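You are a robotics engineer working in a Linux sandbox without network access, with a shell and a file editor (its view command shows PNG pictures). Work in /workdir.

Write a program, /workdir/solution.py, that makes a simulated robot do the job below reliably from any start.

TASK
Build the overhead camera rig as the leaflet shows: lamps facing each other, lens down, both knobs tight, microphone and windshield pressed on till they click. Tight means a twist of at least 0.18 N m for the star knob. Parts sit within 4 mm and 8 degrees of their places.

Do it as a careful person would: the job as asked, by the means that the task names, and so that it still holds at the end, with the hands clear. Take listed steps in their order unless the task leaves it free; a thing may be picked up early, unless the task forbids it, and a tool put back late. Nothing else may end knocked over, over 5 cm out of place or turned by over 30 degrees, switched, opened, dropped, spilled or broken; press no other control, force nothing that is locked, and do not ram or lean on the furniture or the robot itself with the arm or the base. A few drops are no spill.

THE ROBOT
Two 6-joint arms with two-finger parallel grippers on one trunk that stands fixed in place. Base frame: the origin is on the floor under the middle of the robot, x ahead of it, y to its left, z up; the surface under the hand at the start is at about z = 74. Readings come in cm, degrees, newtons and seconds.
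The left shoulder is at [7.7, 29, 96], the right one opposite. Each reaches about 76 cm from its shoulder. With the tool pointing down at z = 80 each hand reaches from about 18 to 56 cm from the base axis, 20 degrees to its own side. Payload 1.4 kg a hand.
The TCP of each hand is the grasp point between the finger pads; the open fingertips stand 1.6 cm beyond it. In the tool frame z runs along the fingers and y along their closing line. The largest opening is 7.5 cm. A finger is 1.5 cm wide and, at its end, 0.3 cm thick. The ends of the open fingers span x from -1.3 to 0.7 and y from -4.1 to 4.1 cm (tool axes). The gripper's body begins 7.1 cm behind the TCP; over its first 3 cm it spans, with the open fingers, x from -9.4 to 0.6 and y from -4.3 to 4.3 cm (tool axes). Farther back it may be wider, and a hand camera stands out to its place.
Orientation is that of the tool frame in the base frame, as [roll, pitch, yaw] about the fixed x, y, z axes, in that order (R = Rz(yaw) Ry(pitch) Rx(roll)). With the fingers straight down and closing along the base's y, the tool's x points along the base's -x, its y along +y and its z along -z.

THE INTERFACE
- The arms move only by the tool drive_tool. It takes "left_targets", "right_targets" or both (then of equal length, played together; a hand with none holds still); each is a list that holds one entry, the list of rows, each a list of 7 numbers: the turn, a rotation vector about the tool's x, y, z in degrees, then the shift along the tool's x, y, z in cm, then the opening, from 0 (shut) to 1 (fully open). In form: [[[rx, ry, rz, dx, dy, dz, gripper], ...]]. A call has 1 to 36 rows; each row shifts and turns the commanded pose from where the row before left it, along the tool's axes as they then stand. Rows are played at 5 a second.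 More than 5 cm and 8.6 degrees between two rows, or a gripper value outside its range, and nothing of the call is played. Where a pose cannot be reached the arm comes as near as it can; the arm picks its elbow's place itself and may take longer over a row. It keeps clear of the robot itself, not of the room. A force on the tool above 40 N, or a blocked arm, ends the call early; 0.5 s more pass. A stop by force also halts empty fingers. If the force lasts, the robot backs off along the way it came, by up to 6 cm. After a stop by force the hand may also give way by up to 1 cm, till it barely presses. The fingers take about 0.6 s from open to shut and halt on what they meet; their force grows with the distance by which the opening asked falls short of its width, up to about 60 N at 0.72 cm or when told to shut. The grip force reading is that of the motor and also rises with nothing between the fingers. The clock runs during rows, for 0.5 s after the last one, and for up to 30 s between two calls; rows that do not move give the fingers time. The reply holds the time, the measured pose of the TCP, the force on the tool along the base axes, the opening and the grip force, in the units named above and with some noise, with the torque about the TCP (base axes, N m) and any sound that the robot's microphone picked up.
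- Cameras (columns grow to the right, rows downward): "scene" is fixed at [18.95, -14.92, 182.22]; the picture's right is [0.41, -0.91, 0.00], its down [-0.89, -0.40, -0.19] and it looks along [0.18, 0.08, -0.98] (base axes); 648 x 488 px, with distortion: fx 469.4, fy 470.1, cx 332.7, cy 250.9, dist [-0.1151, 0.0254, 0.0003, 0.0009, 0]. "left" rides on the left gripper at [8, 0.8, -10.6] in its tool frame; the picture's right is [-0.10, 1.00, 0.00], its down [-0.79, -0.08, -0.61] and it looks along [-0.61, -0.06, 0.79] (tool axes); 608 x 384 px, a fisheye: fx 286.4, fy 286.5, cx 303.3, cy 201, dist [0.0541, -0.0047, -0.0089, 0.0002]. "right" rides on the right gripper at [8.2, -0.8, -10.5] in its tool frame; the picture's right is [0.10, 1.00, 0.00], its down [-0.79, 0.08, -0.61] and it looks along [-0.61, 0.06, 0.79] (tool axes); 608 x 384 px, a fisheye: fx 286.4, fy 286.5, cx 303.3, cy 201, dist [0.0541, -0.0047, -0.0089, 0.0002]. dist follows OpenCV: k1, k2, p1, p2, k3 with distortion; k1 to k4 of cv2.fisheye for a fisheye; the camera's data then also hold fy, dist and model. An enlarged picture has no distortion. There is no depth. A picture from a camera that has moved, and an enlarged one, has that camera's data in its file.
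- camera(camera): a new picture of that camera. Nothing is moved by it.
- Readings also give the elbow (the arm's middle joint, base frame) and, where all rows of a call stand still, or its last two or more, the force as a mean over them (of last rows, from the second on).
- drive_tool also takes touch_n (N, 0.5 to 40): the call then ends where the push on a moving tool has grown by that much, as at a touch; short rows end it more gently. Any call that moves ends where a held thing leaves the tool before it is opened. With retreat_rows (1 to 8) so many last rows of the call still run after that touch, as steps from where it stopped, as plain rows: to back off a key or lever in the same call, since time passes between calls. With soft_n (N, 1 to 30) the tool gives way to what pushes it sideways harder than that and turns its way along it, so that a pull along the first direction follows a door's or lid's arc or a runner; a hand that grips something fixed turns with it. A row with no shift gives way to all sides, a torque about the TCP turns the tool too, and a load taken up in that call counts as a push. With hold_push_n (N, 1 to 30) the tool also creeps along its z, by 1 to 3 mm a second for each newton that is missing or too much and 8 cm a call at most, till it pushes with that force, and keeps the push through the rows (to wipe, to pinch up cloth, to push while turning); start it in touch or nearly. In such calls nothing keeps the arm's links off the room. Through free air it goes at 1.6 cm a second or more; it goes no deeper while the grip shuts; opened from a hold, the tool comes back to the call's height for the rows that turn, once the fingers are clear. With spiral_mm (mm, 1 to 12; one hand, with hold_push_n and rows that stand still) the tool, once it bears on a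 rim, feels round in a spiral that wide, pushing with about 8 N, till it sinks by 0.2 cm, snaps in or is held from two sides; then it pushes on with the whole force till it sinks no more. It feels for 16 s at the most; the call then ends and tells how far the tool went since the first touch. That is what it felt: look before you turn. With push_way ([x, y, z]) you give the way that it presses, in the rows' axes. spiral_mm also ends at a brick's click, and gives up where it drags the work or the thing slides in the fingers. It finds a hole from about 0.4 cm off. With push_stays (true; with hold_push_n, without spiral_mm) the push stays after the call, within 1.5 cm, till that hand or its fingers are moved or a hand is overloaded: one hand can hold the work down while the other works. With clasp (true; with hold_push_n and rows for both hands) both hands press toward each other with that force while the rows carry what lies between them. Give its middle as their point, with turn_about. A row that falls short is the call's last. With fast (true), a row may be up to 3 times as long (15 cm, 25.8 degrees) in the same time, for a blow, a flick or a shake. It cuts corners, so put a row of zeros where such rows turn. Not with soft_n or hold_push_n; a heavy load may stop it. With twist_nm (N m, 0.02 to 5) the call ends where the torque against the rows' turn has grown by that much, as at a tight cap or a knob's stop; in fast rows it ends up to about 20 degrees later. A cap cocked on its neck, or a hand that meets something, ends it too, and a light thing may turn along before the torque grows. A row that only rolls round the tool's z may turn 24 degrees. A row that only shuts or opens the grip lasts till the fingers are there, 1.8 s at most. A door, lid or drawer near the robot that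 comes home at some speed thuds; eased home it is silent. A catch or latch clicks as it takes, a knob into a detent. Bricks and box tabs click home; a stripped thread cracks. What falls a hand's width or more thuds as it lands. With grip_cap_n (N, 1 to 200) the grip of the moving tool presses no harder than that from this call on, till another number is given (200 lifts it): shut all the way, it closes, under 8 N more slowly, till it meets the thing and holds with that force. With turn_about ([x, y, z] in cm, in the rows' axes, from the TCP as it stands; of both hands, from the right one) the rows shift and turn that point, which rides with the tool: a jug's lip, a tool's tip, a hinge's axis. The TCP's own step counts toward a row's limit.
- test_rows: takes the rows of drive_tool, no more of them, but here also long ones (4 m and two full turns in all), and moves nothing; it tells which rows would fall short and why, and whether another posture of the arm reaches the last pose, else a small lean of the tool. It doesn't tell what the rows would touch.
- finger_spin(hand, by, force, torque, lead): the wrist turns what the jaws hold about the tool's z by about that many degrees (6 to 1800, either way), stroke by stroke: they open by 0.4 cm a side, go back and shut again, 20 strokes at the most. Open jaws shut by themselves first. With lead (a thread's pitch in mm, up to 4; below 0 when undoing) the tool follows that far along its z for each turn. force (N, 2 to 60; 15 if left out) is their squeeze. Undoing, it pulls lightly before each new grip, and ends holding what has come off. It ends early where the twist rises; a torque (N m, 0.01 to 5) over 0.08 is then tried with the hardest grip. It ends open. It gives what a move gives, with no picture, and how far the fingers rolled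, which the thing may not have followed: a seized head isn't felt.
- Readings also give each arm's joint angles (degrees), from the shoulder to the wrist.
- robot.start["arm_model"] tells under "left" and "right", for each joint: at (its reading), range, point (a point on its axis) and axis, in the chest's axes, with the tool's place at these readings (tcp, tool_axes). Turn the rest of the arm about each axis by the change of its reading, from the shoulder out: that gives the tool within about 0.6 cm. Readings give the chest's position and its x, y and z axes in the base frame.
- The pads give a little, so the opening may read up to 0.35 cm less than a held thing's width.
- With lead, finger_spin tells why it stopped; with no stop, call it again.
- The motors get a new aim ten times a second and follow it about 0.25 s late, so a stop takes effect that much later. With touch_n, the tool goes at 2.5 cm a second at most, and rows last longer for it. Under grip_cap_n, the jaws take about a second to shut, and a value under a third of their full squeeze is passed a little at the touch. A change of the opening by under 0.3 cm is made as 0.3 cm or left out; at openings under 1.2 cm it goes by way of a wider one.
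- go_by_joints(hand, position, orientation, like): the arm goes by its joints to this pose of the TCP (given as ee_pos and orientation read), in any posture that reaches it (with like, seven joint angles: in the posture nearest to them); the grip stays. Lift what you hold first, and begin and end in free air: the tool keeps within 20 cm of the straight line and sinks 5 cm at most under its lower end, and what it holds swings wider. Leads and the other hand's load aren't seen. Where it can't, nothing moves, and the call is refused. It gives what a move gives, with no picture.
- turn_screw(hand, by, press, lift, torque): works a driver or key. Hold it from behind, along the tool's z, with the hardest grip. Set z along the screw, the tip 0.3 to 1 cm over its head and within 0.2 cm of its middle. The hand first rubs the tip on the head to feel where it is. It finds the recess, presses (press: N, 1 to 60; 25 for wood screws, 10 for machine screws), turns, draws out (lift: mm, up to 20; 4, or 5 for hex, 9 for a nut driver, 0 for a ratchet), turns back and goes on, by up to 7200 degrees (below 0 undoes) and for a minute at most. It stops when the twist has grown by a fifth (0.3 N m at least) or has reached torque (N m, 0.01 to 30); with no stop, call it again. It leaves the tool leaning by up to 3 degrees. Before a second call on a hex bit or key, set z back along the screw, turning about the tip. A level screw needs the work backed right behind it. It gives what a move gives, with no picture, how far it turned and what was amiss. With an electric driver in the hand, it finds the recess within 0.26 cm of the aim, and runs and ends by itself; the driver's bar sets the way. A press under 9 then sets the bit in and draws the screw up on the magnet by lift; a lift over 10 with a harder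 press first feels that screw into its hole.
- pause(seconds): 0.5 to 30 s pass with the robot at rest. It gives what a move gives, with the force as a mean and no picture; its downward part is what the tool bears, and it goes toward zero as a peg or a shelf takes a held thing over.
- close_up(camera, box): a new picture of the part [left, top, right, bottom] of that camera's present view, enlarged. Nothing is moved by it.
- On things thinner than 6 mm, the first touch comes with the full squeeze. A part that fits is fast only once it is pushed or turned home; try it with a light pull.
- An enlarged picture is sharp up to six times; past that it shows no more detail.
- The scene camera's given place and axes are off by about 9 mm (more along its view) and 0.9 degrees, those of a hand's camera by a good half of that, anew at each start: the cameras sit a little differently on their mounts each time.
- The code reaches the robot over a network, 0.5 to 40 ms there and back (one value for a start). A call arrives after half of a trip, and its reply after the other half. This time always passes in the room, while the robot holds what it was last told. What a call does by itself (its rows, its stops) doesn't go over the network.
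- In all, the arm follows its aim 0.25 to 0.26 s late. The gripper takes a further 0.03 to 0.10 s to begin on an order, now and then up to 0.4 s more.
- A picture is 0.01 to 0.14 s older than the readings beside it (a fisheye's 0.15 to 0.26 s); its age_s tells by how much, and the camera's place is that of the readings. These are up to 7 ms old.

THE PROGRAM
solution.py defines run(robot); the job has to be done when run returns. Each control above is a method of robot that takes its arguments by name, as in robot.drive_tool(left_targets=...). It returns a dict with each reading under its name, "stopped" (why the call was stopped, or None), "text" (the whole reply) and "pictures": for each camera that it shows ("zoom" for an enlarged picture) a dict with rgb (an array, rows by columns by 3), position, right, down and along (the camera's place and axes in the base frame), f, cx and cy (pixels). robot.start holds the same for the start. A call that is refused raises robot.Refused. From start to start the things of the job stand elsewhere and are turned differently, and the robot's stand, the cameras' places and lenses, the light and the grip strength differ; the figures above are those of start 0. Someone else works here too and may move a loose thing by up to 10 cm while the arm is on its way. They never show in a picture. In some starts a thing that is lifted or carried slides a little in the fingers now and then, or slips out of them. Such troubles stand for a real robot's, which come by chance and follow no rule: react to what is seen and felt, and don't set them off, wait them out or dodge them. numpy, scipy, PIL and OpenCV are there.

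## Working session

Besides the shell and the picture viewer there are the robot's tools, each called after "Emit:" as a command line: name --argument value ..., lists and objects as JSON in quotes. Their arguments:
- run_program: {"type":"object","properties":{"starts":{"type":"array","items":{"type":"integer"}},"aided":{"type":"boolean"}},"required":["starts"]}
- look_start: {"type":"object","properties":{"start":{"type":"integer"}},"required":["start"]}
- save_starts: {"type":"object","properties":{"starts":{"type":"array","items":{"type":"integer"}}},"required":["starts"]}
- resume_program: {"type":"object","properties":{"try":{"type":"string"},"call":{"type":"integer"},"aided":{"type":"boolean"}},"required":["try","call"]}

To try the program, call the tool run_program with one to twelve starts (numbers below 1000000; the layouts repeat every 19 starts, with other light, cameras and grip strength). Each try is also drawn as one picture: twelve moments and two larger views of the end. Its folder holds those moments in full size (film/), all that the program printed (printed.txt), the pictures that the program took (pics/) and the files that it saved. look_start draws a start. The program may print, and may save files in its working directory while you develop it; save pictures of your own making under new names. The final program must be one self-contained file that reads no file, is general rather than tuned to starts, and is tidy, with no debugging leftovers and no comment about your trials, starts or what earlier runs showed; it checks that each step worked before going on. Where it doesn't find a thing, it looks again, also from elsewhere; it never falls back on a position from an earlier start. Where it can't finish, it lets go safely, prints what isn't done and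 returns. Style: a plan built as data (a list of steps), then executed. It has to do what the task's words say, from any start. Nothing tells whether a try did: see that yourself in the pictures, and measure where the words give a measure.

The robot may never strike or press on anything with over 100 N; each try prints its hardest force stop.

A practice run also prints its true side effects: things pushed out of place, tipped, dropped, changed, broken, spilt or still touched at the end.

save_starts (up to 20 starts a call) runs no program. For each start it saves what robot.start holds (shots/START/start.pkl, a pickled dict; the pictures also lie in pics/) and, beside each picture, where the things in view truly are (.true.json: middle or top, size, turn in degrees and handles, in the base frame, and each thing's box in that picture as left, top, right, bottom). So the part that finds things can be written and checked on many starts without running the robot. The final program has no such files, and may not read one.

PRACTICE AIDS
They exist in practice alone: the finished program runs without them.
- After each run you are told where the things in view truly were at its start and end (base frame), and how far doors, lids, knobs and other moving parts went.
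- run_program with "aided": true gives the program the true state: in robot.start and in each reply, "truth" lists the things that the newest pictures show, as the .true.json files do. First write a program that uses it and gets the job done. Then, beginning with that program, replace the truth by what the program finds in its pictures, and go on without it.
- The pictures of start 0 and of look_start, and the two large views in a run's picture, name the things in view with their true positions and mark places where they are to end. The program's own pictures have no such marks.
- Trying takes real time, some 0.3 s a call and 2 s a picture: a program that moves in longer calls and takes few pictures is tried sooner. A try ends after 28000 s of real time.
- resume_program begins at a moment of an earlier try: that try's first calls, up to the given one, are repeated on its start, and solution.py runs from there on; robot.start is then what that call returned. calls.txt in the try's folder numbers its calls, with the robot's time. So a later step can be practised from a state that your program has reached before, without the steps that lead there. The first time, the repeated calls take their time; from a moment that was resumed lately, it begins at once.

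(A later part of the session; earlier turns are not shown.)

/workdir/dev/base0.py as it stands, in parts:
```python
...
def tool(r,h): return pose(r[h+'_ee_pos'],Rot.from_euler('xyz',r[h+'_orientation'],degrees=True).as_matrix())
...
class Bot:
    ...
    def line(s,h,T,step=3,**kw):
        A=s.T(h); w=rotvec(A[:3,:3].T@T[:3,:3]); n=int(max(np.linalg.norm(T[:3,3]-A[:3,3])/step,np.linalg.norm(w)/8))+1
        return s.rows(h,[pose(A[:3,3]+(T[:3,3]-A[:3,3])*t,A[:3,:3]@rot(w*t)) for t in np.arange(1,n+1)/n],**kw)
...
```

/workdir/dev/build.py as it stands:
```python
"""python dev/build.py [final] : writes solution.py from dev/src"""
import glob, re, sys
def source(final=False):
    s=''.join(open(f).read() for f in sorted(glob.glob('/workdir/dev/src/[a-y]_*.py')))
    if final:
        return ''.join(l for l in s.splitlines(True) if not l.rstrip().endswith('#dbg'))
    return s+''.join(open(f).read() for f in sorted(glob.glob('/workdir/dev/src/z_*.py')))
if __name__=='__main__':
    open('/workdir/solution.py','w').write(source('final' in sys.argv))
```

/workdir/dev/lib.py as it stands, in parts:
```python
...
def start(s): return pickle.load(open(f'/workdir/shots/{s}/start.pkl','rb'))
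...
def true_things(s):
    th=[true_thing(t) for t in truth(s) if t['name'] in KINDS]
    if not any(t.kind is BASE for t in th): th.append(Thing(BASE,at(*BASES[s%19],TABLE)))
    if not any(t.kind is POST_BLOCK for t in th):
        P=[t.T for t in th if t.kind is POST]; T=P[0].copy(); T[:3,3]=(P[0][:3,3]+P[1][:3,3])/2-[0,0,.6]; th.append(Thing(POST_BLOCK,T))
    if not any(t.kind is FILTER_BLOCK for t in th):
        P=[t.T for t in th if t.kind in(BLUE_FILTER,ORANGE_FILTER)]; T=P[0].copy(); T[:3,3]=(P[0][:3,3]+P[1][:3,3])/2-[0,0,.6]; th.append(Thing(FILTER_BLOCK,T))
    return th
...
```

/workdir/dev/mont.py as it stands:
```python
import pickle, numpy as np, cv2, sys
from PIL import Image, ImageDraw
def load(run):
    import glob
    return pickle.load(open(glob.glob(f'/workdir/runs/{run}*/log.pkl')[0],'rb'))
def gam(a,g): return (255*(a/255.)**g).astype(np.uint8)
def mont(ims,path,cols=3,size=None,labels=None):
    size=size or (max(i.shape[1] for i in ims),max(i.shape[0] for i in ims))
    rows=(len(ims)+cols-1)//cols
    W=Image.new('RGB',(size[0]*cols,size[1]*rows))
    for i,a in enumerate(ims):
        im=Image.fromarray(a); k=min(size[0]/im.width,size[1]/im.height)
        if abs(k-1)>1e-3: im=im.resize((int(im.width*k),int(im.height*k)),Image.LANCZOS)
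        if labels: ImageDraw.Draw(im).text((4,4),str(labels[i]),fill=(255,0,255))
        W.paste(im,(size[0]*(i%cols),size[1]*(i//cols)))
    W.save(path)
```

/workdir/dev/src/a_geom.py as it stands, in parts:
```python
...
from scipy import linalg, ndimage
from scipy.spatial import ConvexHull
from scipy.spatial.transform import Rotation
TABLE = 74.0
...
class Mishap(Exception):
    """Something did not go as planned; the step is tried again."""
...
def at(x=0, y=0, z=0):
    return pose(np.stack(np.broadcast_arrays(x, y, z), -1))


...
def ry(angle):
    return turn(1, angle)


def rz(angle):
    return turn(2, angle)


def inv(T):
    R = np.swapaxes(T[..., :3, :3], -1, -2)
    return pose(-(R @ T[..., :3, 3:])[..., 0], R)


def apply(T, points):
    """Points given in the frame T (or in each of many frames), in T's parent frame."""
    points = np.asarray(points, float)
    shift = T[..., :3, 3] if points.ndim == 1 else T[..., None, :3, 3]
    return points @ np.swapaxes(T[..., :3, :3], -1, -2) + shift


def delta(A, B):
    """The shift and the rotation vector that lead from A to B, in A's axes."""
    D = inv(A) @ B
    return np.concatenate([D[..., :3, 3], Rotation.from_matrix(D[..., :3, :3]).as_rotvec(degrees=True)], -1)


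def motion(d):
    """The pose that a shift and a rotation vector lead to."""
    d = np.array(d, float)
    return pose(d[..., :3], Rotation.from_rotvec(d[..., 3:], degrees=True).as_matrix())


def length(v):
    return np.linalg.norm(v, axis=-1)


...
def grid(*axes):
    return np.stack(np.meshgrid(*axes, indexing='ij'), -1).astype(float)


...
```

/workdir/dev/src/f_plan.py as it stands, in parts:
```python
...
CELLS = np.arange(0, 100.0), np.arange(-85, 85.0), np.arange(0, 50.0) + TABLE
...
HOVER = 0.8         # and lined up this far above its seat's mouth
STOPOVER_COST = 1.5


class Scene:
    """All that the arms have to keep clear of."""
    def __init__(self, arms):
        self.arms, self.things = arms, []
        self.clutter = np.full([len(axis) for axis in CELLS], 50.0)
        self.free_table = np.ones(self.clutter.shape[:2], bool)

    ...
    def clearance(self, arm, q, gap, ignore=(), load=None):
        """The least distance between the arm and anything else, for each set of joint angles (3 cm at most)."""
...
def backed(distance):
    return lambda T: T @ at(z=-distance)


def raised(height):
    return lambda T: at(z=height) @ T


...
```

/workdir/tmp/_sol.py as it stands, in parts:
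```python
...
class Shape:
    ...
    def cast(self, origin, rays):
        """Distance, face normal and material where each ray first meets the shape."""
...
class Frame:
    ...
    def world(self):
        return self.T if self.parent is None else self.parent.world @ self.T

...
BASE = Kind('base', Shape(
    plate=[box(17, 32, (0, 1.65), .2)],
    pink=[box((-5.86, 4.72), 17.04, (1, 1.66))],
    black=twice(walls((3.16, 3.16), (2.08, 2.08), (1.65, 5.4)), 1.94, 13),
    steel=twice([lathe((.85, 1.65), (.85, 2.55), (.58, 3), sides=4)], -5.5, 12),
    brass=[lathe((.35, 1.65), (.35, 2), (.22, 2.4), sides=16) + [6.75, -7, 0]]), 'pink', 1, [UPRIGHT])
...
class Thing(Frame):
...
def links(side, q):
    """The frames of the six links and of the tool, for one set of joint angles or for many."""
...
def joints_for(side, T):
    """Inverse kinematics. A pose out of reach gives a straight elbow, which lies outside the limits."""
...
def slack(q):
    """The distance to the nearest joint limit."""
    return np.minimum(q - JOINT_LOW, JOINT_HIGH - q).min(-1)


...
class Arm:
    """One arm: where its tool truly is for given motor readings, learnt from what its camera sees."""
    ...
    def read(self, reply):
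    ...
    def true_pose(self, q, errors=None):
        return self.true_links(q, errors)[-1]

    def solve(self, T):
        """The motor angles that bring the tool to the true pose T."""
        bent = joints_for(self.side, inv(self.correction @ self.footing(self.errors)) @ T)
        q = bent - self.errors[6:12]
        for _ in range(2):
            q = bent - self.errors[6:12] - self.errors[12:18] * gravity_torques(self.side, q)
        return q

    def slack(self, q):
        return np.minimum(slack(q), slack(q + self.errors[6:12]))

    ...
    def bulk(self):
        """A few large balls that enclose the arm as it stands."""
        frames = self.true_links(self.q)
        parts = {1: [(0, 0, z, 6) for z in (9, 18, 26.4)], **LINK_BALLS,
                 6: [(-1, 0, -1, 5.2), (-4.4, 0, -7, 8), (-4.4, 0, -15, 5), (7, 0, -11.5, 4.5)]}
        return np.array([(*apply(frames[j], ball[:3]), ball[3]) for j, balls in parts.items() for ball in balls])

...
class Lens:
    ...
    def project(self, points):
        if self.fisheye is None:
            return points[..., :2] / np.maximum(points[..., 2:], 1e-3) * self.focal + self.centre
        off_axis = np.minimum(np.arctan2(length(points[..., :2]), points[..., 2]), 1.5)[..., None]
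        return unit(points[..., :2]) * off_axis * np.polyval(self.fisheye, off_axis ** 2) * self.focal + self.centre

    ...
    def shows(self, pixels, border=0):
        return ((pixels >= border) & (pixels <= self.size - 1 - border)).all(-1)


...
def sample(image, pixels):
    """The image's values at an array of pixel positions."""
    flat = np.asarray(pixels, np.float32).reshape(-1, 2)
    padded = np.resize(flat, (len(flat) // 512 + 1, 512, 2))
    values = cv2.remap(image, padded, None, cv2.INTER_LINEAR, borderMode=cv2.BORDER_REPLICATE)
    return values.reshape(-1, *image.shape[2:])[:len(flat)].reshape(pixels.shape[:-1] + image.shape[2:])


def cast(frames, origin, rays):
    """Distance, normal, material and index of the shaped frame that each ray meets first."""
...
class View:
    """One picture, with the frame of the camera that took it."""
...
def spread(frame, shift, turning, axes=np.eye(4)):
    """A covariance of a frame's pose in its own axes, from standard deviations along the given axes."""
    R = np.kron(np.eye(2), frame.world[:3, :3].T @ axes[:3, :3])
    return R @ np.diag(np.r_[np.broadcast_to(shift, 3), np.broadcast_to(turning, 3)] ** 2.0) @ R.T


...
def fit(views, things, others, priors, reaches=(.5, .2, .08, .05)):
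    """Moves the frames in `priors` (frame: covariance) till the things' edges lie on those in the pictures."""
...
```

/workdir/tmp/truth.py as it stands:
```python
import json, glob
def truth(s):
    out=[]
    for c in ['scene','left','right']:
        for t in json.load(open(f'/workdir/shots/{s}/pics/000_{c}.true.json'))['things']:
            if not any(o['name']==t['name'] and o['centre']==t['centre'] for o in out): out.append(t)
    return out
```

```bash
cd /workdir; cat >> dev/src/f_plan.py <<'E'


def plan_path(scene, arm, goal, ignore=()):
    """Joint angles to pass through on the way to `goal`: the shortest free way in a random road map."""
    ends = np.array([arm.q, goal])
    room = scene.clearance(arm, ends, arm.gap, ignore, arm.held)

    def free(q):
        away = length((q[:, None] - ends) * SWEEP)
        needed = np.minimum((room - .15 + away / 6).min(1), MARGIN)
        return scene.clearance(arm, q, arm.gap, ignore, arm.held) >= needed

    def passable(a, b):
        return free(np.linspace(a, b, int(length((b - a) * SWEEP) / 1.2) + 2)).all()

    if passable(*ends):
        return ends
    poses, random = arm.true_pose(ends), np.random.default_rng(0)
    escapes = [raised(up)(backed(back)(poses)) for up in (0, 3, 7, 13, 20) for back in (0, 5, 10) if up or back]
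    for count in (60, 400):
        nodes = ends[0] + random.uniform(-.1, 1.1, (count, 6)) * (ends[1] - ends[0])
        nodes += random.normal([0, -20, 0, 0, 0, 0], np.array([8, 15, 15, 20, 10, 10]) * (count / 60) ** .4, (count, 6))
        nodes = np.vstack([arm.solve(np.vstack(escapes)), nodes])
        nodes = nodes[arm.slack(nodes) > 3]
        nodes = np.vstack([ends, nodes[free(nodes)]])
        cost, tried = length((nodes[:, None] - nodes) * SWEEP) ** 1.1 + 4, set()
        while len(tried) < 4 * count:
            total, previous = dijkstra(cost, indices=1, return_predecessors=True)
            if np.isinf(total[0]):
                break
            route = [0]
            while route[-1] != 1:
                route.append(previous[route[-1]])
            for a, b in zip(route, route[1:]):
                if (a, b) not in tried:
                    tried.add((a, b))
                    if not passable(nodes[a], nodes[b]):
                        cost[a, b] = cost[b, a] = 0
                        break
            else:
                return nodes[route]
    raise Mishap('there is no free way for the arm')
E
python - <<'E'
import re
p='/workdir/dev/src/f_plan.py'; s=open(p).read()
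s=s.replace("STOPOVER_COST = 1.5\n","STOPOVER_COST = 1.5\nMARGIN = 2.5        # on its way an arm keeps this far from everything\nSWEEP = np.array([.7, .7, .55, .45, .35, .2])   # about how far the hand sweeps per degree of each joint\n")
s=s.replace("self.clutter = np.full([len(axis) for axis in CELLS], 50.0)","self.clutter = grid(*CELLS)[..., 2] - TABLE - 17")
open(p,'w').write(s)
p='/workdir/dev/src/a_geom.py'; s=open(p).read()
s=s.replace("from scipy.spatial import ConvexHull","from scipy.sparse.csgraph import dijkstra\nfrom scipy.spatial import ConvexHull")
open(p,'w').write(s)
E
cat > dev/src/g_robot.py <<'E'


# ------------------------------------------------------------------------------------- robot

DOWN = ry(180)
PARK = (28, 33, 107)


class Driver:
    """Moves the arms and takes pictures."""

    def __init__(self, robot):
        self.robot = robot
        self.arms = [Arm(name, robot.start) for name in ('left', 'right')]
        self.scene = Scene(self.arms)

    def play(self, arm, poses, **options):
        """Leads the motors through tool poses. Returns the last reply."""
        steps = delta(np.concatenate([[arm.reading], poses[:-1]]), poses)
        rows = np.c_[steps[:, 3:], steps[:, :3], np.full(len(steps), arm.opening)]
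        for some in np.array_split(rows, (len(rows) + 35) // 36):
            reply = self.robot.drive_tool(**{arm.name + '_targets': [some.tolist()]}, **options)
            for each in self.arms:
                each.read(reply)
            if reply['stopped']:
                break
        return reply

    def follow(self, arm, angles, pace, **options):
        """Passes through a close series of joint angles, at most `pace` cm a row."""
        poses = links(arm.side, angles)[-1]
        steps = delta(poses[:-1], poses[1:])
        rows = np.r_[0, np.cumsum(np.maximum(length(steps[:, :3]) / pace, length(steps[:, 3:]) / min(8, 3 * pace)))]
        stops = np.linspace(0, rows[-1], int(rows[-1]) + 2)[1:]
        angles = np.stack([np.interp(stops, rows, joint) for joint in angles.T], -1)
        return self.play(arm, links(arm.side, angles)[-1], **options)

    def travel(self, arm, goal, ignore=()):
        """Brings the arm to the joint angles `goal` by a free way."""
        for _ in range(3):
            path = plan_path(self.scene, arm, goal, ignore)
            angles = np.vstack([np.linspace(a, b, 60) for a, b in zip(path, path[1:])])
            reply = self.follow(arm, angles, 4)
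            if reply['stopped']:
                raise Mishap('the arm was stopped: ' + reply['stopped'])
            if length((arm.q - goal) * SWEEP) < 1.5:
                return
        raise Mishap('the arm does not get there')

    def slide(self, arm, T, pace=1.0, **options):
        """Moves the tool to the true pose T in a straight line."""
        poses = arm.tool.T @ motion(np.linspace(0, 1, 20)[:, None] * delta(arm.tool.T, T))
        return self.follow(arm, arm.solve(poses), pace, **options)

    def hold_still(self, arm, rows=1, **options):
        return self.play(arm, np.array([arm.reading] * rows), **options)

    def look(self, arm, points=None):
        """A view from the arm's camera; a close one if there are points to be shown."""
        if points is None:
            return View(self.robot.camera(camera=arm.name)['pictures'][arm.name], arm)
        pixels = arm.lens.project(apply(inv(arm.camera.world), points))
        middle, half = (pixels.min(0) + pixels.max(0)) / 2, np.clip(np.ptp(pixels, axis=0).max() / 2, 45, 185)
        middle = np.clip(middle, half, arm.lens.size - half)
        region = np.r_[middle - half, middle + half].astype(int).tolist()
        return View(self.robot.close_up(camera=arm.name, box=region)['pictures']['zoom'], arm)
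E
cat > dev/src/y_exp.py <<'E'


SURVEY = [(30, 12, 105, -5, 15), (30, 32, 105, -5, 0), (36, 42, 104, -35, 22), (46, 26, 103, -25, 20), (44, 4, 103, 15, 15),
          (32, 0, 102, -20, -5), (44, 36, 101, -75, 0), (28, 22, 106, 20, 20), (28, 33, 107, -30, 10)]


def run(robot):
    import pickle
    d = Driver(robot)
    log = []
    def P(arm, x, y, z, yaw, pitch):
        return joints_for(arm.side, at(x, y * arm.side, z) @ rz(yaw * arm.side) @ ry(-pitch) @ DOWN)
    for arm in d.arms:
        d.travel(arm, P(arm, *SURVEY[-1]))
    for arm in d.arms:
        for i, s in enumerate(SURVEY):
            d.travel(arm, P(arm, *s))
            r = d.hold_still(arm)
            r = {k: v for k, v in r.items() if k != 'truth'}
            log.append((arm.name, 'wide', r, robot.camera(camera=arm.name)['pictures'][arm.name]))
            if i == 0:
                log.append((arm.name, 'fingers', r, robot.close_up(camera=arm.name, box=[150, 120, 450, 384])['pictures']['zoom']))
    pickle.dump((robot.start, log), open('log.pkl', 'wb'))
E
cat > tmp/t8.py <<'E'
exec(open('/workdir/dev/lib.py').read())
for x,y,z,yaw,pitch in SURVEY:
    q=joints_for(1, at(x, y, z) @ rz(yaw) @ ry(-pitch) @ DOWN); print(q,slack(q))
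for s in range(19):
    d=Driver(type('R',(),dict(start=start(s))))
    for a in d.arms:
        t=time.time(); x,y,z,yaw,pitch=SURVEY[-1]
        g=joints_for(a.side, at(x, y*a.side, z) @ rz(yaw*a.side) @ ry(-pitch) @ DOWN)
        p=plan_path(d.scene,a,g); print(s,a.reading[:3,3],len(p),round(time.time()-t,2),end=' | '); a.q=g
    print()
E
export OMP_NUM_THREADS=1; python tmp/t8.py
```

```text
[36.92  4.58 82.82 79.78 97.87 31.04] 8.219164927722659
[-3.26  4.6  83.73 91.68 90.   -8.26] -3.678111216947471
[-25.11   7.08  82.63  78.9   71.05 -58.2 ] 9.095826593004887
[  4.95  22.33  66.    72.8   83.27 -18.93] 15.20286176867073
[ 34.43  53.61  13.76 102.74 101.34  48.45] -14.739385139096015
[ 45.46  55.78  13.76 114.97  87.85  25.38] -26.972920536820226
[ -2.56  28.61  61.73  89.66  90.   -77.56] -1.6589590185214291
[ 22.55 -11.9   96.09  80.79 103.37  40.79] 7.205221189691315
[ -5.59  -6.86  89.09  89.61  84.2  -35.18] -1.6057209485697825
0 [ 30.35  13.75 100.37] 2 0.0 | 0 [ 30.44 -13.84  96.13] 2 0.0 | 
1 [ 24.64  48.14 102.37] 2 0.0 | 1 [32.04 -9.48 96.08] 2 0.0 | 
2 [26.49  6.85 99.33] 2 0.0 | 2 [ 32.45 -22.38  96.11] 2 0.0 | 
3 [ 29.48  15.78 100.1 ] 2 0.0 | 3 [ 27.77 -43.95  95.86] 2 0.0 | 
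4 [29.35 15.86 98.12] 2 0.0 | 4 [ 27.82 -43.69  95.93] 2 0.0 | 
5 [32.27 37.68 96.02] 2 0.0 | 5 [ 30.97 -37.61  95.83] 2 0.0 | 
6 [ 25.97   8.23 102.23] 2 0.0 | 6 [ 28.54 -17.43 102.06] 2 0.0 | 
7 [35.25 17.86 96.19] 2 0.0 | 7 [ 30.45 -13.75  96.12] 2 0.0 | 
8 [29.26 16.19 98.8 ] 2 0.0 | 8 [ 29.66 -15.37 101.81] 2 0.0 | 
9 [33.07 21.55 96.16] 2 0.0 | 9 [ 29.4  -40.54  95.54] 2 0.0 | 
10 [32.16  8.56 96.21] 2 0.0 | 10 [ 33.47 -20.9   96.11] 2 0.0 | 
11 [ 24.22  48.67 100.7 ] 2 0.0 | 11 [ 27.86 -43.49  95.81] 2 0.0 | 
12 [ 25.28  10.06 100.88] 2 0.01 | 12 [ 35.3  -17.45  96.02] 2 0.0 | 
13 [ 25.84   9.36 100.24] 2 0.0 | 13 [ 34.26 -19.55  96.07] 2 0.0 | 
14 [31.66 10.32 96.15] 2 0.0 | 14 [ 25.77 -47.35  96.01] 2 0.0 | 
15 [33.98 28.4  96.03] 2 0.0 | 15 [ 28.79 -41.91  98.47] 2 0.0 | 
16 [ 27.41  44.69 101.91] 2 0.0 | 16 [ 24.95 -47.84  95.93] 2 0.0 | 
17 [25.61 46.85 96.08] 2 0.0 | 17 [ 30.58 -13.4   99.05] 2 0.0 | 
18 [29.97 14.92 98.48] 2 0.0 | 18 [ 26.55 -45.64  96.02] 2 0.0 | 
```

```bash
cd /workdir; cat > dev/src/y_exp.py <<'E'


SURVEY = np.array([(38, 5, 83, 78, 90, 25), (42, 28, 55, 76, 100, 45), (25, -15, 104, 66, 105, 35), (8, 25, 60, 72, 85, -15),
                   (-5, 30, 62, 78, 90, -70), (-25, 7, 82, 76, 70, -58), (5, 5, 90, 78, 90, 0), (-5, -10, 94, 76, 84, -35)], float)


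def run(robot):
    import pickle
    d = Driver(robot)
    log = []
    for arm in d.arms:
        d.travel(arm, SURVEY[-1])
    for arm in d.arms:
        for i, s in enumerate(SURVEY):
            d.travel(arm, s)
            r = d.hold_still(arm)
            r = {k: v for k, v in r.items() if k != 'truth'}
            log.append((arm.name, 'wide', r, robot.camera(camera=arm.name)['pictures'][arm.name]))
            if i == 0:
                log.append((arm.name, 'fingers', r, robot.close_up(camera=arm.name, box=[150, 120, 450, 384])['pictures']['zoom']))
    pickle.dump((robot.start, log), open('log.pkl', 'wb'))
E
cat > tmp/t8.py <<'E'
exec(open('/workdir/dev/lib.py').read())
a=Arm('left',start(0))
for q in SURVEY:
    T=links(1,q)[-1]; C=T@a.given_mount
    print(T[:3,3],C[:3,3],C[:3,2],slack(q),[a.lens.project(apply(inv(C),p)).round() for p in([41,-21,75],[56,4,75],[41,4,75])])
E
python tmp/t8.py; python dev/build.py
```

```text
[ 28.91   9.74 104.87] [ 19.52  13.72 113.36] [ 0.72 -0.3  -0.63] 10.0 [array([182., 140.]), array([335., 170.]), array([310., 103.])]
[ 38.42   0.57 104.43] [ 27.05   1.63 111.18] [ 0.86 -0.08 -0.5 ] 12.0 [array([170.,  13.]), array([348.,  95.]), array([357.,   4.])]
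[ 30.79  20.5  104.55] [ 18.81  18.89 110.  ] [ 0.91  0.12 -0.4 ] 22.0 [array([38., 41.]), array([191.,  96.]), array([174.,  23.])]
[ 48.07  23.77 104.23] [ 37.81  28.95 110.83] [ 0.78 -0.4  -0.48] 16.0 [array([ 60., 114.]), array([206.,  93.]), array([133.,  27.])]
[ 48.06  37.83 100.08] [ 43.61  45.17 110.19] [ 0.34 -0.57 -0.75] 10.0 [array([180., 313.]), array([262., 257.]), array([182., 247.])]
[ 37.42  42.24 104.55] [ 28.18  49.33 110.92] [ 0.7  -0.54 -0.47] 12.0 [array([114., 192.]), array([214., 170.]), array([152., 142.])]
[ 33.69  27.58 101.75] [ 24.64  29.14 111.33] [ 0.69 -0.12 -0.71] 10.0 [array([ 61., 164.]), array([198., 200.]), array([160., 132.])]
[ 31.88  33.04 106.55] [ 22.26  38.47 113.9 ] [ 0.73 -0.42 -0.54] 12.0 [array([120., 200.]), array([236., 177.]), array([179., 142.])]
```

Emit:
run_program --starts '[20,22,24,27]'

```text
start 20: the program ran to its end; ended at 41 s after 52 calls; force stops 0; side effects: none; picture: runs/006_start20/film.png
truly, at the start (base frame, cm): square post middle [46.8, 28.6, 83.0], turned -80.0 degrees; video lamp middle [29.9, 10.1, 78.0], turned 59.0 degrees; orange filter middle [52.2, -36.5, 77.5], turned -99.0 degrees; square post middle [48.0, 22.1, 83.0], turned -80.0 degrees; video lamp middle [35.8, -33.8, 78.0], turned 171.0 degrees; blue filter middle [53.3, -29.9, 77.5], turned -99.0 degrees; cross bar middle [28.8, -11.7, 74.5], turned 107.0 degrees; camera cradle middle [62.0, -26.1, 75.2], turned -170.0 degrees; little camera middle [60.5, 16.8, 75.9], turned 9.0 degrees; star knob middle [32.8, 25.3, 75.0], turned 110.0 degrees; star knob middle [35.7, 31.7, 75.0], turned -144.0 degrees; microphone middle [28.7, -34.7, 75.1], turned 74.0 degrees; windshield middle [42.6, -36.6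, 75.5], turned -9.0 degrees; post block middle [47.4, 25.3, 75.4], turned -80.0 degrees; rig base middle [46.5, -6.0, 76.7], turned -90.0 degrees
truly, at the end (base frame, cm): square post middle [46.8, 28.6, 83.0], turned -80.0 degrees; video lamp middle [29.9, 10.1, 78.0], turned 59.0 degrees; orange filter middle [52.2, -36.5, 77.5], turned -99.0 degrees; square post middle [48.0, 22.1, 83.0], turned -80.0 degrees; video lamp middle [35.8, -33.8, 78.0], turned 171.0 degrees; blue filter middle [53.3, -29.9, 77.5], turned -99.0 degrees; cross bar middle [28.8, -11.7, 74.5], turned 107.0 degrees; camera cradle middle [62.0, -26.1, 75.2], turned -170.0 degrees; little camera middle [60.5, 16.8, 75.9], turned 9.0 degrees; star knob middle [32.8, 25.3, 75.0], turned 110.0 degrees; star knob middle [35.7, 31.7, 75.0], turned -144.0 degrees; microphone middle [28.7, -34.7, 75.1], turned 74.0 degrees; windshield middle [42.6, -36.6, 75.5], turned -9.0 degrees; post block middle [47.4, 25.3, 75.4], turned -80.0 degrees; filter block middle [52.9, -33.2, 75.1], turned -99.0 degrees; white candle middle [53.0, 50.8, 78.7], turned -90.0 degrees

start 22: the program ran to its end; ended at 41 s after 52 calls; force stops 0; side effects: none; picture: runs/006_start22/film.png
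truly, at the start (base frame, cm): square post middle [60.2, 26.3, 83.0], turned -111.0 degrees; video lamp middle [40.0, 25.1, 78.0], turned -140.0 degrees; orange filter middle [56.5, -29.3, 77.5], turned -72.0 degrees; square post middle [57.9, 20.2, 83.0], turned -111.0 degrees; video lamp middle [35.8, -33.3, 78.0], turned 31.0 degrees; blue filter middle [54.5, -23.0, 77.5], turned -72.0 degrees; cross bar middle [30.7, -3.3, 74.5], turned -88.0 degrees; camera cradle middle [38.9, -25.7, 75.2], turned -169.0 degrees; little camera middle [54.9, 36.0, 75.9], turned 44.0 degrees; star knob middle [30.2, 28.4, 75.0], turned -80.0 degrees; star knob middle [47.1, 26.9, 75.0], turned -112.0 degrees; microphone middle [59.5, -10.8, 75.1], turned 148.0 degrees; windshield middle [56.5, -39.6, 75.5], turned -92.0 degrees; rig base middle [46.5, -1.0, 76.7], turned -90.0 degrees; filter block middle [55.7, -26.1, 75.1], turned -72.0 degrees; post block middle [59.1, 23.2, 75.4], turned -111.0 degrees
truly, at the end (base frame, cm): square post middle [60.2, 26.3, 83.0], turned -111.0 degrees; video lamp middle [40.0, 25.1, 78.0], turned -140.0 degrees; orange filter middle [56.5, -29.3, 77.5], turned -72.0 degrees; square post middle [57.9, 20.2, 83.0], turned -111.0 degrees; video lamp middle [35.8, -33.3, 78.0], turned 31.0 degrees; blue filter middle [54.5, -23.0, 77.5], turned -72.0 degrees; cross bar middle [30.7, -3.3, 74.5], turned -88.0 degrees; camera cradle middle [38.9, -25.7, 75.2], turned -169.0 degrees; little camera middle [54.9, 36.0, 75.9], turned 44.0 degrees; star knob middle [30.2, 28.4, 75.0], turned -80.0 degrees; star knob middle [47.1, 26.9, 75.0], turned -112.0 degrees; microphone middle [59.5, -10.8, 75.1], turned 148.0 degrees; windshield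 middle [56.5, -39.6, 75.5], turned -92.0 degrees; filter block middle [55.7, -26.1, 75.1], turned -72.0 degrees; white candle middle [53.0, 55.8, 78.7], turned -90.0 degrees; post block middle [59.1, 23.2, 75.4], turned -111.0 degrees

start 24: the program ran to its end; ended at 41 s after 52 calls; force stops 0; side effects: none; picture: runs/006_start24/film.png
truly, at the start (base frame, cm): square post middle [45.6, 36.6, 83.0], turned -72.0 degrees; video lamp middle [35.4, 37.8, 78.0], turned 88.0 degrees; orange filter middle [49.1, -26.4, 77.5], turned -119.0 degrees; square post middle [47.6, 30.3, 83.0], turned -72.0 degrees; video lamp middle [47.6, -34.5, 78.0], turned -146.0 degrees; blue filter middle [52.3, -20.6, 77.5], turned -119.0 degrees; cross bar middle [25.9, -7.6, 74.5], turned -86.0 degrees; camera cradle middle [27.3, -34.0, 75.2], turned 123.0 degrees; little camera middle [32.3, 27.7, 75.9], turned -85.0 degrees; star knob middle [32.7, 51.6, 75.0], turned -44.0 degrees; star knob middle [54.8, -7.2, 75.0], turned 73.0 degrees; microphone middle [60.7, -1.6, 75.1], turned -88.0 degrees; windshield middle [54.3, -13.2, 75.5], turned -10.0 degrees; post block middle [46.6, 33.5, 75.4], turned -72.0 degrees; filter block middle [50.8, -23.5, 75.1], turned -119.0 degrees; rig base middle [41.5, 4.0, 76.7], turned -90.0 degrees
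truly, at the end (base frame, cm): square post middle [45.6, 36.6, 83.0], turned -72.0 degrees; video lamp middle [35.4, 37.8, 78.0], turned 88.0 degrees; orange filter middle [49.1, -26.4, 77.5], turned -119.0 degrees; square post middle [47.6, 30.3, 83.0], turned -72.0 degrees; video lamp middle [47.6, -34.5, 78.0], turned -146.0 degrees; blue filter middle [52.3, -20.6, 77.5], turned -119.0 degrees; cross bar middle [25.9, -7.6, 74.5], turned -86.0 degrees; camera cradle middle [27.3, -34.0, 75.2], turned 123.0 degrees; little camera middle [32.3, 27.7, 75.9], turned -85.0 degrees; star knob middle [32.7, 51.6, 75.0], turned -44.0 degrees; star knob middle [54.8, -7.2, 75.0], turned 73.0 degrees; microphone middle [60.7, -1.6, 75.1], turned -88.0 degrees; windshield middle [54.3, -13.2, 75.5], turned -10.0 degrees; post block middle [46.6, 33.5, 75.4], turned -72.0 degrees; filter block middle [50.8, -23.5, 75.1], turned -119.0 degrees; white candle middle [48.0, 60.8, 78.7], turned -90.0 degrees

start 27: the program ran to its end; ended at 41 s after 52 calls; force stops 0; side effects: none; picture: runs/006_start27/film.png
truly, at the start (base frame, cm): square post middle [48.2, 22.4, 83.0], turned -80.0 degrees; video lamp middle [34.0, 10.4, 78.0], turned 3.0 degrees; orange filter middle [49.3, -42.8, 77.5], turned -97.0 degrees; square post middle [49.3, 15.9, 83.0], turned -80.0 degrees; video lamp middle [56.8, -36.2, 78.0], turned -74.0 degrees; blue filter middle [50.1, -36.2, 77.5], turned -97.0 degrees; cross bar middle [30.7, -13.9, 74.5], turned 86.0 degrees; camera cradle middle [40.7, -34.7, 75.2], turned -133.0 degrees; little camera middle [73.0, 16.9, 75.9], turned 51.0 degrees; star knob middle [34.6, 36.2, 75.0], turned -85.0 degrees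; star knob middle [38.1, 20.8, 75.0], turned 3.0 degrees; microphone middle [59.7, -15.8, 75.1], turned -113.0 degrees; windshield middle [41.1, -49.2, 75.5], turned 62.0 degrees; post block middle [48.8, 19.2, 75.4], turned -80.0 degrees; filter block middle [49.8, -39.5, 75.1], turned -97.0 degrees; white candle middle [53.0, 45.8, 78.7], turned -90.0 degrees
truly, at the end (base frame, cm): square post middle [48.2, 22.4, 83.0], turned -80.0 degrees; video lamp middle [34.0, 10.4, 78.0], turned 3.0 degrees; orange filter middle [49.3, -42.8, 77.5], turned -97.0 degrees; square post middle [49.3, 15.9, 83.0], turned -80.0 degrees; video lamp middle [56.8, -36.2, 78.0], turned -74.0 degrees; blue filter middle [50.1, -36.2, 77.5], turned -97.0 degrees; cross bar middle [30.7, -13.9, 74.5], turned 86.0 degrees; camera cradle middle [40.7, -34.7, 75.2], turned -133.0 degrees; little camera middle [73.0, 16.9, 75.9], turned 51.0 degrees; star knob middle [34.6, 36.2, 75.0], turned -85.0 degrees; star knob middle [38.1, 20.8, 75.0], turned 3.0 degrees; microphone middle [59.7, -15.8, 75.1], turned -113.0 degrees; windshield middle [41.1, -49.2, 75.5], turned 62.0 degrees; filter block middle [49.8, -39.5, 75.1], turned -97.0 degrees; white candle middle [53.0, 45.8, 78.7], turned -90.0 degrees; post block middle [48.8, 19.2, 75.4], turned -80.0 degrees
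```

```bash
cd /workdir; ls -la --time-style=full-iso runs/00[6-9]*/log.pkl; cat > tmp/t8.py <<'E'
exec(open('/workdir/dev/lib.py').read())
st,L=pickle.load(open('runs/006_start27/log.pkl','rb'))
mont([gam(l[3]['rgb'],.8) for l in L if l[1]=='wide'],'tmp/a.png',4,(456,288))
E
python tmp/t8.py
```

```text
-rw-r--r-- 1 agent agent 15818598 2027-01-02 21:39:58.423236503 +0000 runs/006_start20/log.pkl
-rw-r--r-- 1 agent agent 15818606 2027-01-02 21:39:59.123236537 +0000 runs/006_start22/log.pkl
-rw-r--r-- 1 agent agent 15818568 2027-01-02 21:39:58.895236526 +0000 runs/006_start24/log.pkl
-rw-r--r-- 1 agent agent 15818630 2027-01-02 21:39:56.487236411 +0000 runs/006_start27/log.pkl
```

View /workdir/tmp/a.png

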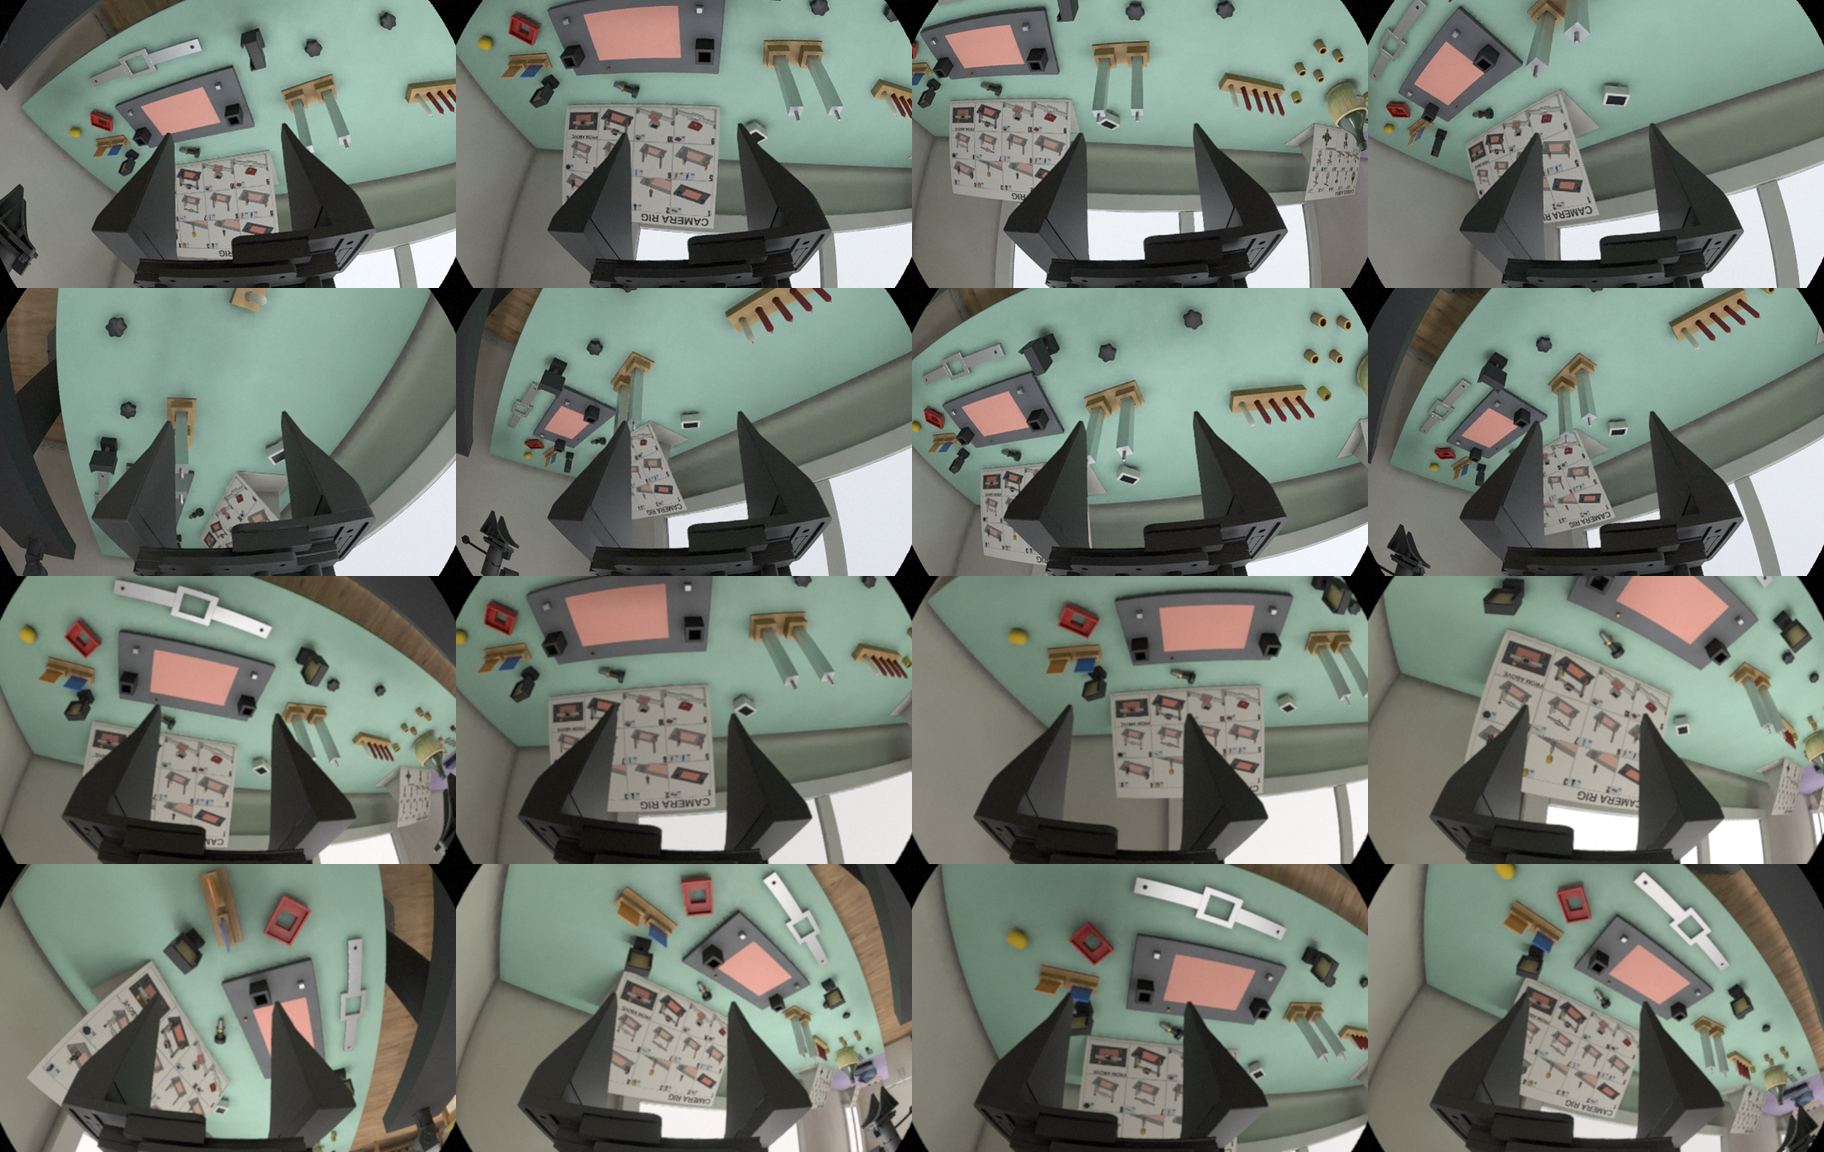

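```bash
cd /workdir; cat > dev/src/e_find.py <<'E'


# ---------------------------------------------------------------------------- finding things

# Ranges of log brightness, log red/green and log blue/green, each relative to the table's.
CLASSES = {
    'table': ((-.9, .5), (-.07, .07), (-.07, .07)), 'black': ((-4, -.7), (.05, .45), (-.2, .35)),
    'pale': ((-.6, 2), (.1, .33), (-.1, .25)), 'pink': ((-.4, 1), (.42, .8), (-.12, .15)),
    'red': ((-2, 0), (.75, 3), (-.4, .4)), 'yellow': ((-1, 1), (.2, .6), (-3, -.6)),
    'wood': ((-1.3, .4), (.25, .85), (-.9, -.13)), 'blue': ((-2, 1), (-2, .35), (.26, 3))}
CLASS_OF = {'steel': 'pale', 'white': 'pale', 'screen': 'black', 'grey': 'black', 'orange': 'wood', 'brass': 'wood'}
CELL = .5
FLOOR_PLAN = np.arange(15, 85, CELL), np.arange(-72, 66, CELL)


def hidden(view, arms):
    """A mask of the pixels in which the robot may be in the way."""
    pixels = grid(*[np.arange(0, n, 4) + 1.5 for n in view.lens.size[::-1]])[..., ::-1]
    camera, own = view.camera.world, view.lens.rays(pixels.reshape(-1, 2))
    rays = own @ camera[:3, :3].T
    mask = (cast(view.hand, camera[:3, 3], rays)[3] >= 0) | (own[:, 2] < .52)
    for arm in arms:
        if arm is not view.arm:
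            centres, radii = arm.bulk()[:, :3] - camera[:3, 3], arm.bulk()[:, 3]
            mask |= ((centres ** 2).sum(1) - np.maximum(rays @ centres.T, 0) ** 2 < radii ** 2).any(1)
    mask = ndimage.binary_dilation(mask.reshape(pixels.shape[:2]))
    return cv2.resize(mask.astype(np.float32), tuple(view.lens.size.tolist()))


def classify(view, arms):
    """An image with one channel for each colour class and a last one that tells where the room is seen."""
    seen = hidden(view, arms) < .1
    rgb = cv2.GaussianBlur(view.rgb, (0, 0), .7) + 8
    features = np.log(np.dstack([rgb.mean(2), rgb[..., 0] / rgb[..., 1], rgb[..., 2] / rgb[..., 1]]))
    spots = view.pixels(grid(np.arange(28, 62), np.arange(-50, 50), [TABLE]).reshape(-1, 3))
    spots = spots[view.lens.shows(spots) & (sample(seen.astype(np.float32), spots) > .5)]
    tints = sample(features, spots)
    like = length(tints[::10, None, 1:] - tints[:, 1:]) < .05
    features -= np.median(tints[like[like.sum(1).argmax()]], axis=0)
    masks = [cv2.inRange(features, *np.transpose(ranges)) > 0 for ranges in CLASSES.values()]
    return (np.dstack([*masks, seen]) & seen[..., None]).astype(np.uint8) * 255


def spot_rig(view):
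    """Where a wide view alone puts the rig, going by its pink mat; None if it is not seen well."""
    count, labels, stats, _ = cv2.connectedComponentsWithStats(view.classes[..., list(CLASSES).index('pink')].copy())
    if count < 2:
        return None
    pixels = np.argwhere(labels == 1 + stats[1:, cv2.CC_STAT_AREA].argmax())[:, ::-1]
    eye, rays = view.camera.world[:3, 3], view.lens.rays(pixels) @ view.camera.world[:3, :3].T
    points = eye + rays * (TABLE + 1.66 - eye[2]) / np.minimum(rays[:, 2:], -.1)
    middle, (width, depth), yaw = cv2.minAreaRect(points[:, :2].astype(np.float32))
    yaw = (yaw + 90 * (width > depth) + 90) % 180 - 90
    best, support = None, .55
    for nudge in (0, 6, -6):
        rig = Thing(BASE, at(*middle, TABLE) @ rz(yaw + nudge) @ at(.57))
        result = fit([view], [rig], [], {rig: spread(rig, 3, 5)}, (2.5, 1.6, 1, .6, .4, .25, .15))
        if result.support[rig] > support:
            best, support = rig.T, result.support[rig]
    return best
E
python - <<'E'
p='/workdir/dev/src/e_find.py'; s=open(p).read()
E
cat > dev/replay.py <<'E'
def replay(run):
    import glob
    st,L=pickle.load(open(glob.glob(f'/workdir/runs/{run}/log.pkl')[0],'rb'))
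    d=Driver(type('R',(),dict(start=st)))
    return d,L
E
cat > tmp/t8.py <<'E'
exec(open('/workdir/dev/lib.py').read()); exec(open('/workdir/dev/replay.py').read())
for s in (20,22,24,27):
    d,L=replay(f'*_start{s}'); A={a.name:a for a in d.arms}
    rig=[t for t in true_things(s%19) if t.kind is BASE][0]
    print(s,rig.T[:2,3])
    for n,tag,r,p in L:
        for a in d.arms: a.read(r)
        a=A[n]; v=View(p,a)
        if tag=='wide':
            if a.mount_sighting is None:
                f=fit([v],[a.fingers],[],{a.camera:spread(a.camera,(.4,.3,.7),.4,a.camera.world)},(1.6,1,.6,.3,.1)); a.mount_sighting=1
                print('mount',delta(a.given_mount,a.camera.T),f.support[a.fingers])
            t=time.time(); v.classes=classify(v,d.arms); t1=time.time(); T=spot_rig(v)
            print(n,None if T is None else delta(rig.T,T),round(t1-t,2),round(time.time()-t1,2))
        else:
            f=fit([v],[a.fingers],[],{a.camera:spread(a.camera,(.4,.3,.7),.4,a.camera.world)},(.3,.1,.05))
            print('mount zoom',delta(a.given_mount,a.camera.T),f.support[a.fingers])
E
export OMP_NUM_THREADS=1; python tmp/t8.py
```

```text
20 [46.5 -6. ]
mount [-0.38  0.52 -0.27 -0.09 -0.02  0.25] 0.9284587232595358
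left [-1.42  0.07 -1.43  0.73  1.76 -2.44] 0.06 0.13
mount zoom [-0.38  0.53 -0.31 -0.05 -0.11  0.26] 0.9012361131499553
left [-1.31  0.7  -1.29  1.38  1.57 -2.31] 0.03 0.11
left [-2.13  0.43 -1.97  1.26  1.98 -1.97] 0.03 0.11
left [-2.    0.63 -1.42  0.95  1.12 -2.08] 0.03 0.11
left None 0.03 0.1
left [-2.13 -0.97 -1.57  0.07  0.74 -2.22] 0.05 0.1
left [-2.34 -0.8  -1.48 -0.29  1.5  -2.71] 0.04 0.11
left [-2.09 -0.82 -1.98  0.05  1.3  -2.53] 0.04 0.11
mount [ 0.54 -0.01 -0.16  0.07  0.06 -0.23] 0.9440559440559441
right [-0.61 -1.77 -1.48 -3.04  1.6   1.49] 0.04 0.12
mount zoom [ 0.52 -0.02 -0.19  0.05  0.05 -0.3 ] 0.9449401784867266
right [-0.47 -2.05 -0.97 -3.29  1.1   1.28] 0.03 0.11
right [-1.32 -2.09 -2.11 -2.96  2.09  0.83] 0.03 0.1
right [-1.92 -1.67 -1.68 -2.94  2.45  0.82] 0.03 0.09
right None 0.02 0.11
right [-2.59  0.04 -2.39 -1.07  3.05  1.22] 0.04 0.1
right [-2.28 -0.92 -2.22 -1.78  2.9   1.85] 0.04 0.12
right [-2.27 -0.92 -2.75 -1.68  3.03  1.21] 0.04 0.1
22 [46.5 -1. ]
mount [ 0.06  0.02 -0.13  0.3   0.13  0.23] 0.9084507042253521
left [ 2.29 -1.59  1.08  0.87 -5.3  -4.32] 0.04 0.13
mount zoom [ 0.14  0.08 -0.12  0.68 -0.26  0.39] 0.8957345000786848
left [ 2.13 -1.09  0.61  1.43 -5.37 -3.79] 0.03 0.13
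left [ 1.12  0.53  0.14  3.39 -4.34 -3.04] 0.03 0.12
left [ 0.9   3.05 -2.15  2.21 -4.32 -4.23] 0.03 0.11
left None 0.03 0.09
left None 0.04 0.1
left [-0.66  0.73 -2.19  3.52 -3.63 -5.31] 0.04 0.11
left [ 0.17  2.46 -2.96  3.59 -3.9  -5.04] 0.04 0.11
mount [ 0.04 -0.25  0.28  0.29  0.11  0.12] 0.8842827961706808
right [-1.8  -0.46 -1.93 -1.6   3.    3.62] 0.04 0.12
mount zoom [-0.01 -0.22  0.26  0.41  0.2   0.05] 0.8477275741647734
right [-1.32 -1.42 -1.49 -2.39  2.59  3.6 ] 0.03 0.11
right [-3.07 -1.03 -2.54 -2.14  3.46  3.15] 0.03 0.11
right [-2.92 -1.26 -1.56 -1.6   2.45  3.43] 0.03 0.1
right None 0.03 0.11
right [-3.29  0.68 -1.84 -0.56  1.87  3.32] 0.04 0.1
right [-3.55  0.51 -1.75 -0.05  3.35  3.86] 0.04 0.11
right [-3.37  0.44 -2.49 -0.75  2.77  3.51] 0.05 0.12
24 [41.5  4. ]
mount [-0.35 -0.14 -0.08  0.13  0.02  0.31] 0.9236111111111112
left [-0.75 -0.28 -0.75  0.62  0.5  -2.06] 0.04 0.13
mount zoom [-0.36 -0.15 -0.11  0.11  0.    0.32] 0.9147734633582472
left [-0.53  0.19 -0.69  0.6   0.49 -2.24] 0.03 0.1
left [-1.18  0.25 -1.05  1.    0.86 -1.69] 0.04 0.1
left [-1.05  0.75 -1.04  1.19  0.19 -1.87] 0.03 0.09
left None 0.03 0.11
left [-1.43  0.13 -1.65  0.96 -0.01 -2.05] 0.05 0.1
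left [-1.44 -0.24 -1.15 -0.03  0.42 -2.47] 0.05 0.13
left [-1.07 -0.07 -1.57  0.48  0.21 -2.19] 0.04 0.11
mount [-0.2   0.21 -0.41  0.21  0.13  0.07] 0.9029850746268657
right [-0.19 -1.15 -1.33 -1.45  0.52 -0.26] 0.04 0.13
mount zoom [-0.24  0.25 -0.45  0.34  0.22  0.04] 0.9353110133419134
right [-0.46 -0.86 -1.03 -1.47  0.4  -0.27] 0.03 0.1
right [-0.32 -1.17 -1.4  -1.41  0.84 -0.55] 0.03 0.1
right [-0.69 -0.86 -1.42 -1.91  0.79 -0.6 ] 0.03 0.1
right None 0.03 0.1
right [-0.98 -0.56 -1.89 -1.38  1.44 -0.38] 0.04 0.09
right [-0.99 -0.79 -1.88 -1.66  1.16  0.07] 0.04 0.11
right [-0.7  -0.96 -1.89 -1.63  1.26 -0.56] 0.04 0.11
27 [ 46.5 -11. ]
mount [ 0.02 -0.09  0.03  0.11  0.3   0.23] 0.9513888888888888
left [ 0.24  0.09 -0.95 -0.21  0.37  0.09] 0.04 0.11
mount zoom [ 0.08 -0.1   0.05  0.2   0.04  0.39] 0.9182692307692307
left [-0.25 -0.21 -0.65  0.23 -0.03  0.34] 0.04 0.12
left [ 0.4   0.36 -0.72  0.24 -0.1   0.6 ] 0.03 0.09
left [-0.21  0.35 -1.53  1.04  0.33  0.49] 0.03 0.09
left None 0.02 0.09
left [-0.66  0.35 -2.65  1.4   1.37  0.17] 0.04 0.09
left [-0.22  0.1  -2.    0.68  0.37 -0.21] 0.04 0.12
left [ 0.19  0.24 -2.32  0.67  0.44  0.2 ] 0.04 0.09
mount [ 0.68 -0.42  0.54  0.33  0.23  0.23] 0.9290322580645162
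right [ 0.71  3.07  0.37  2.52 -1.75  2.17] 0.04 0.11
mount zoom [ 0.63 -0.42  0.52  0.36  0.35  0.18] 0.8957345971563981
right [ 0.66  2.7  -0.23  2.35 -2.15  2.38] 0.03 0.13
right [ 0.48  1.89  1.02  1.49 -2.07  2.06] 0.03 0.12
right [ 0.92  0.18  0.02 -0.37 -3.3   1.96] 0.03 0.09
right None 0.02 0.1
right [ 0.7  -1.12 -0.79 -1.48 -3.84  2.28] 0.04 0.1
right [ 0.59  0.99  0.33  0.99 -2.49  2.39] 0.04 0.12
right [ 1.21  0.21  0.41  0.03 -3.24  2.36] 0.05 0.11
```

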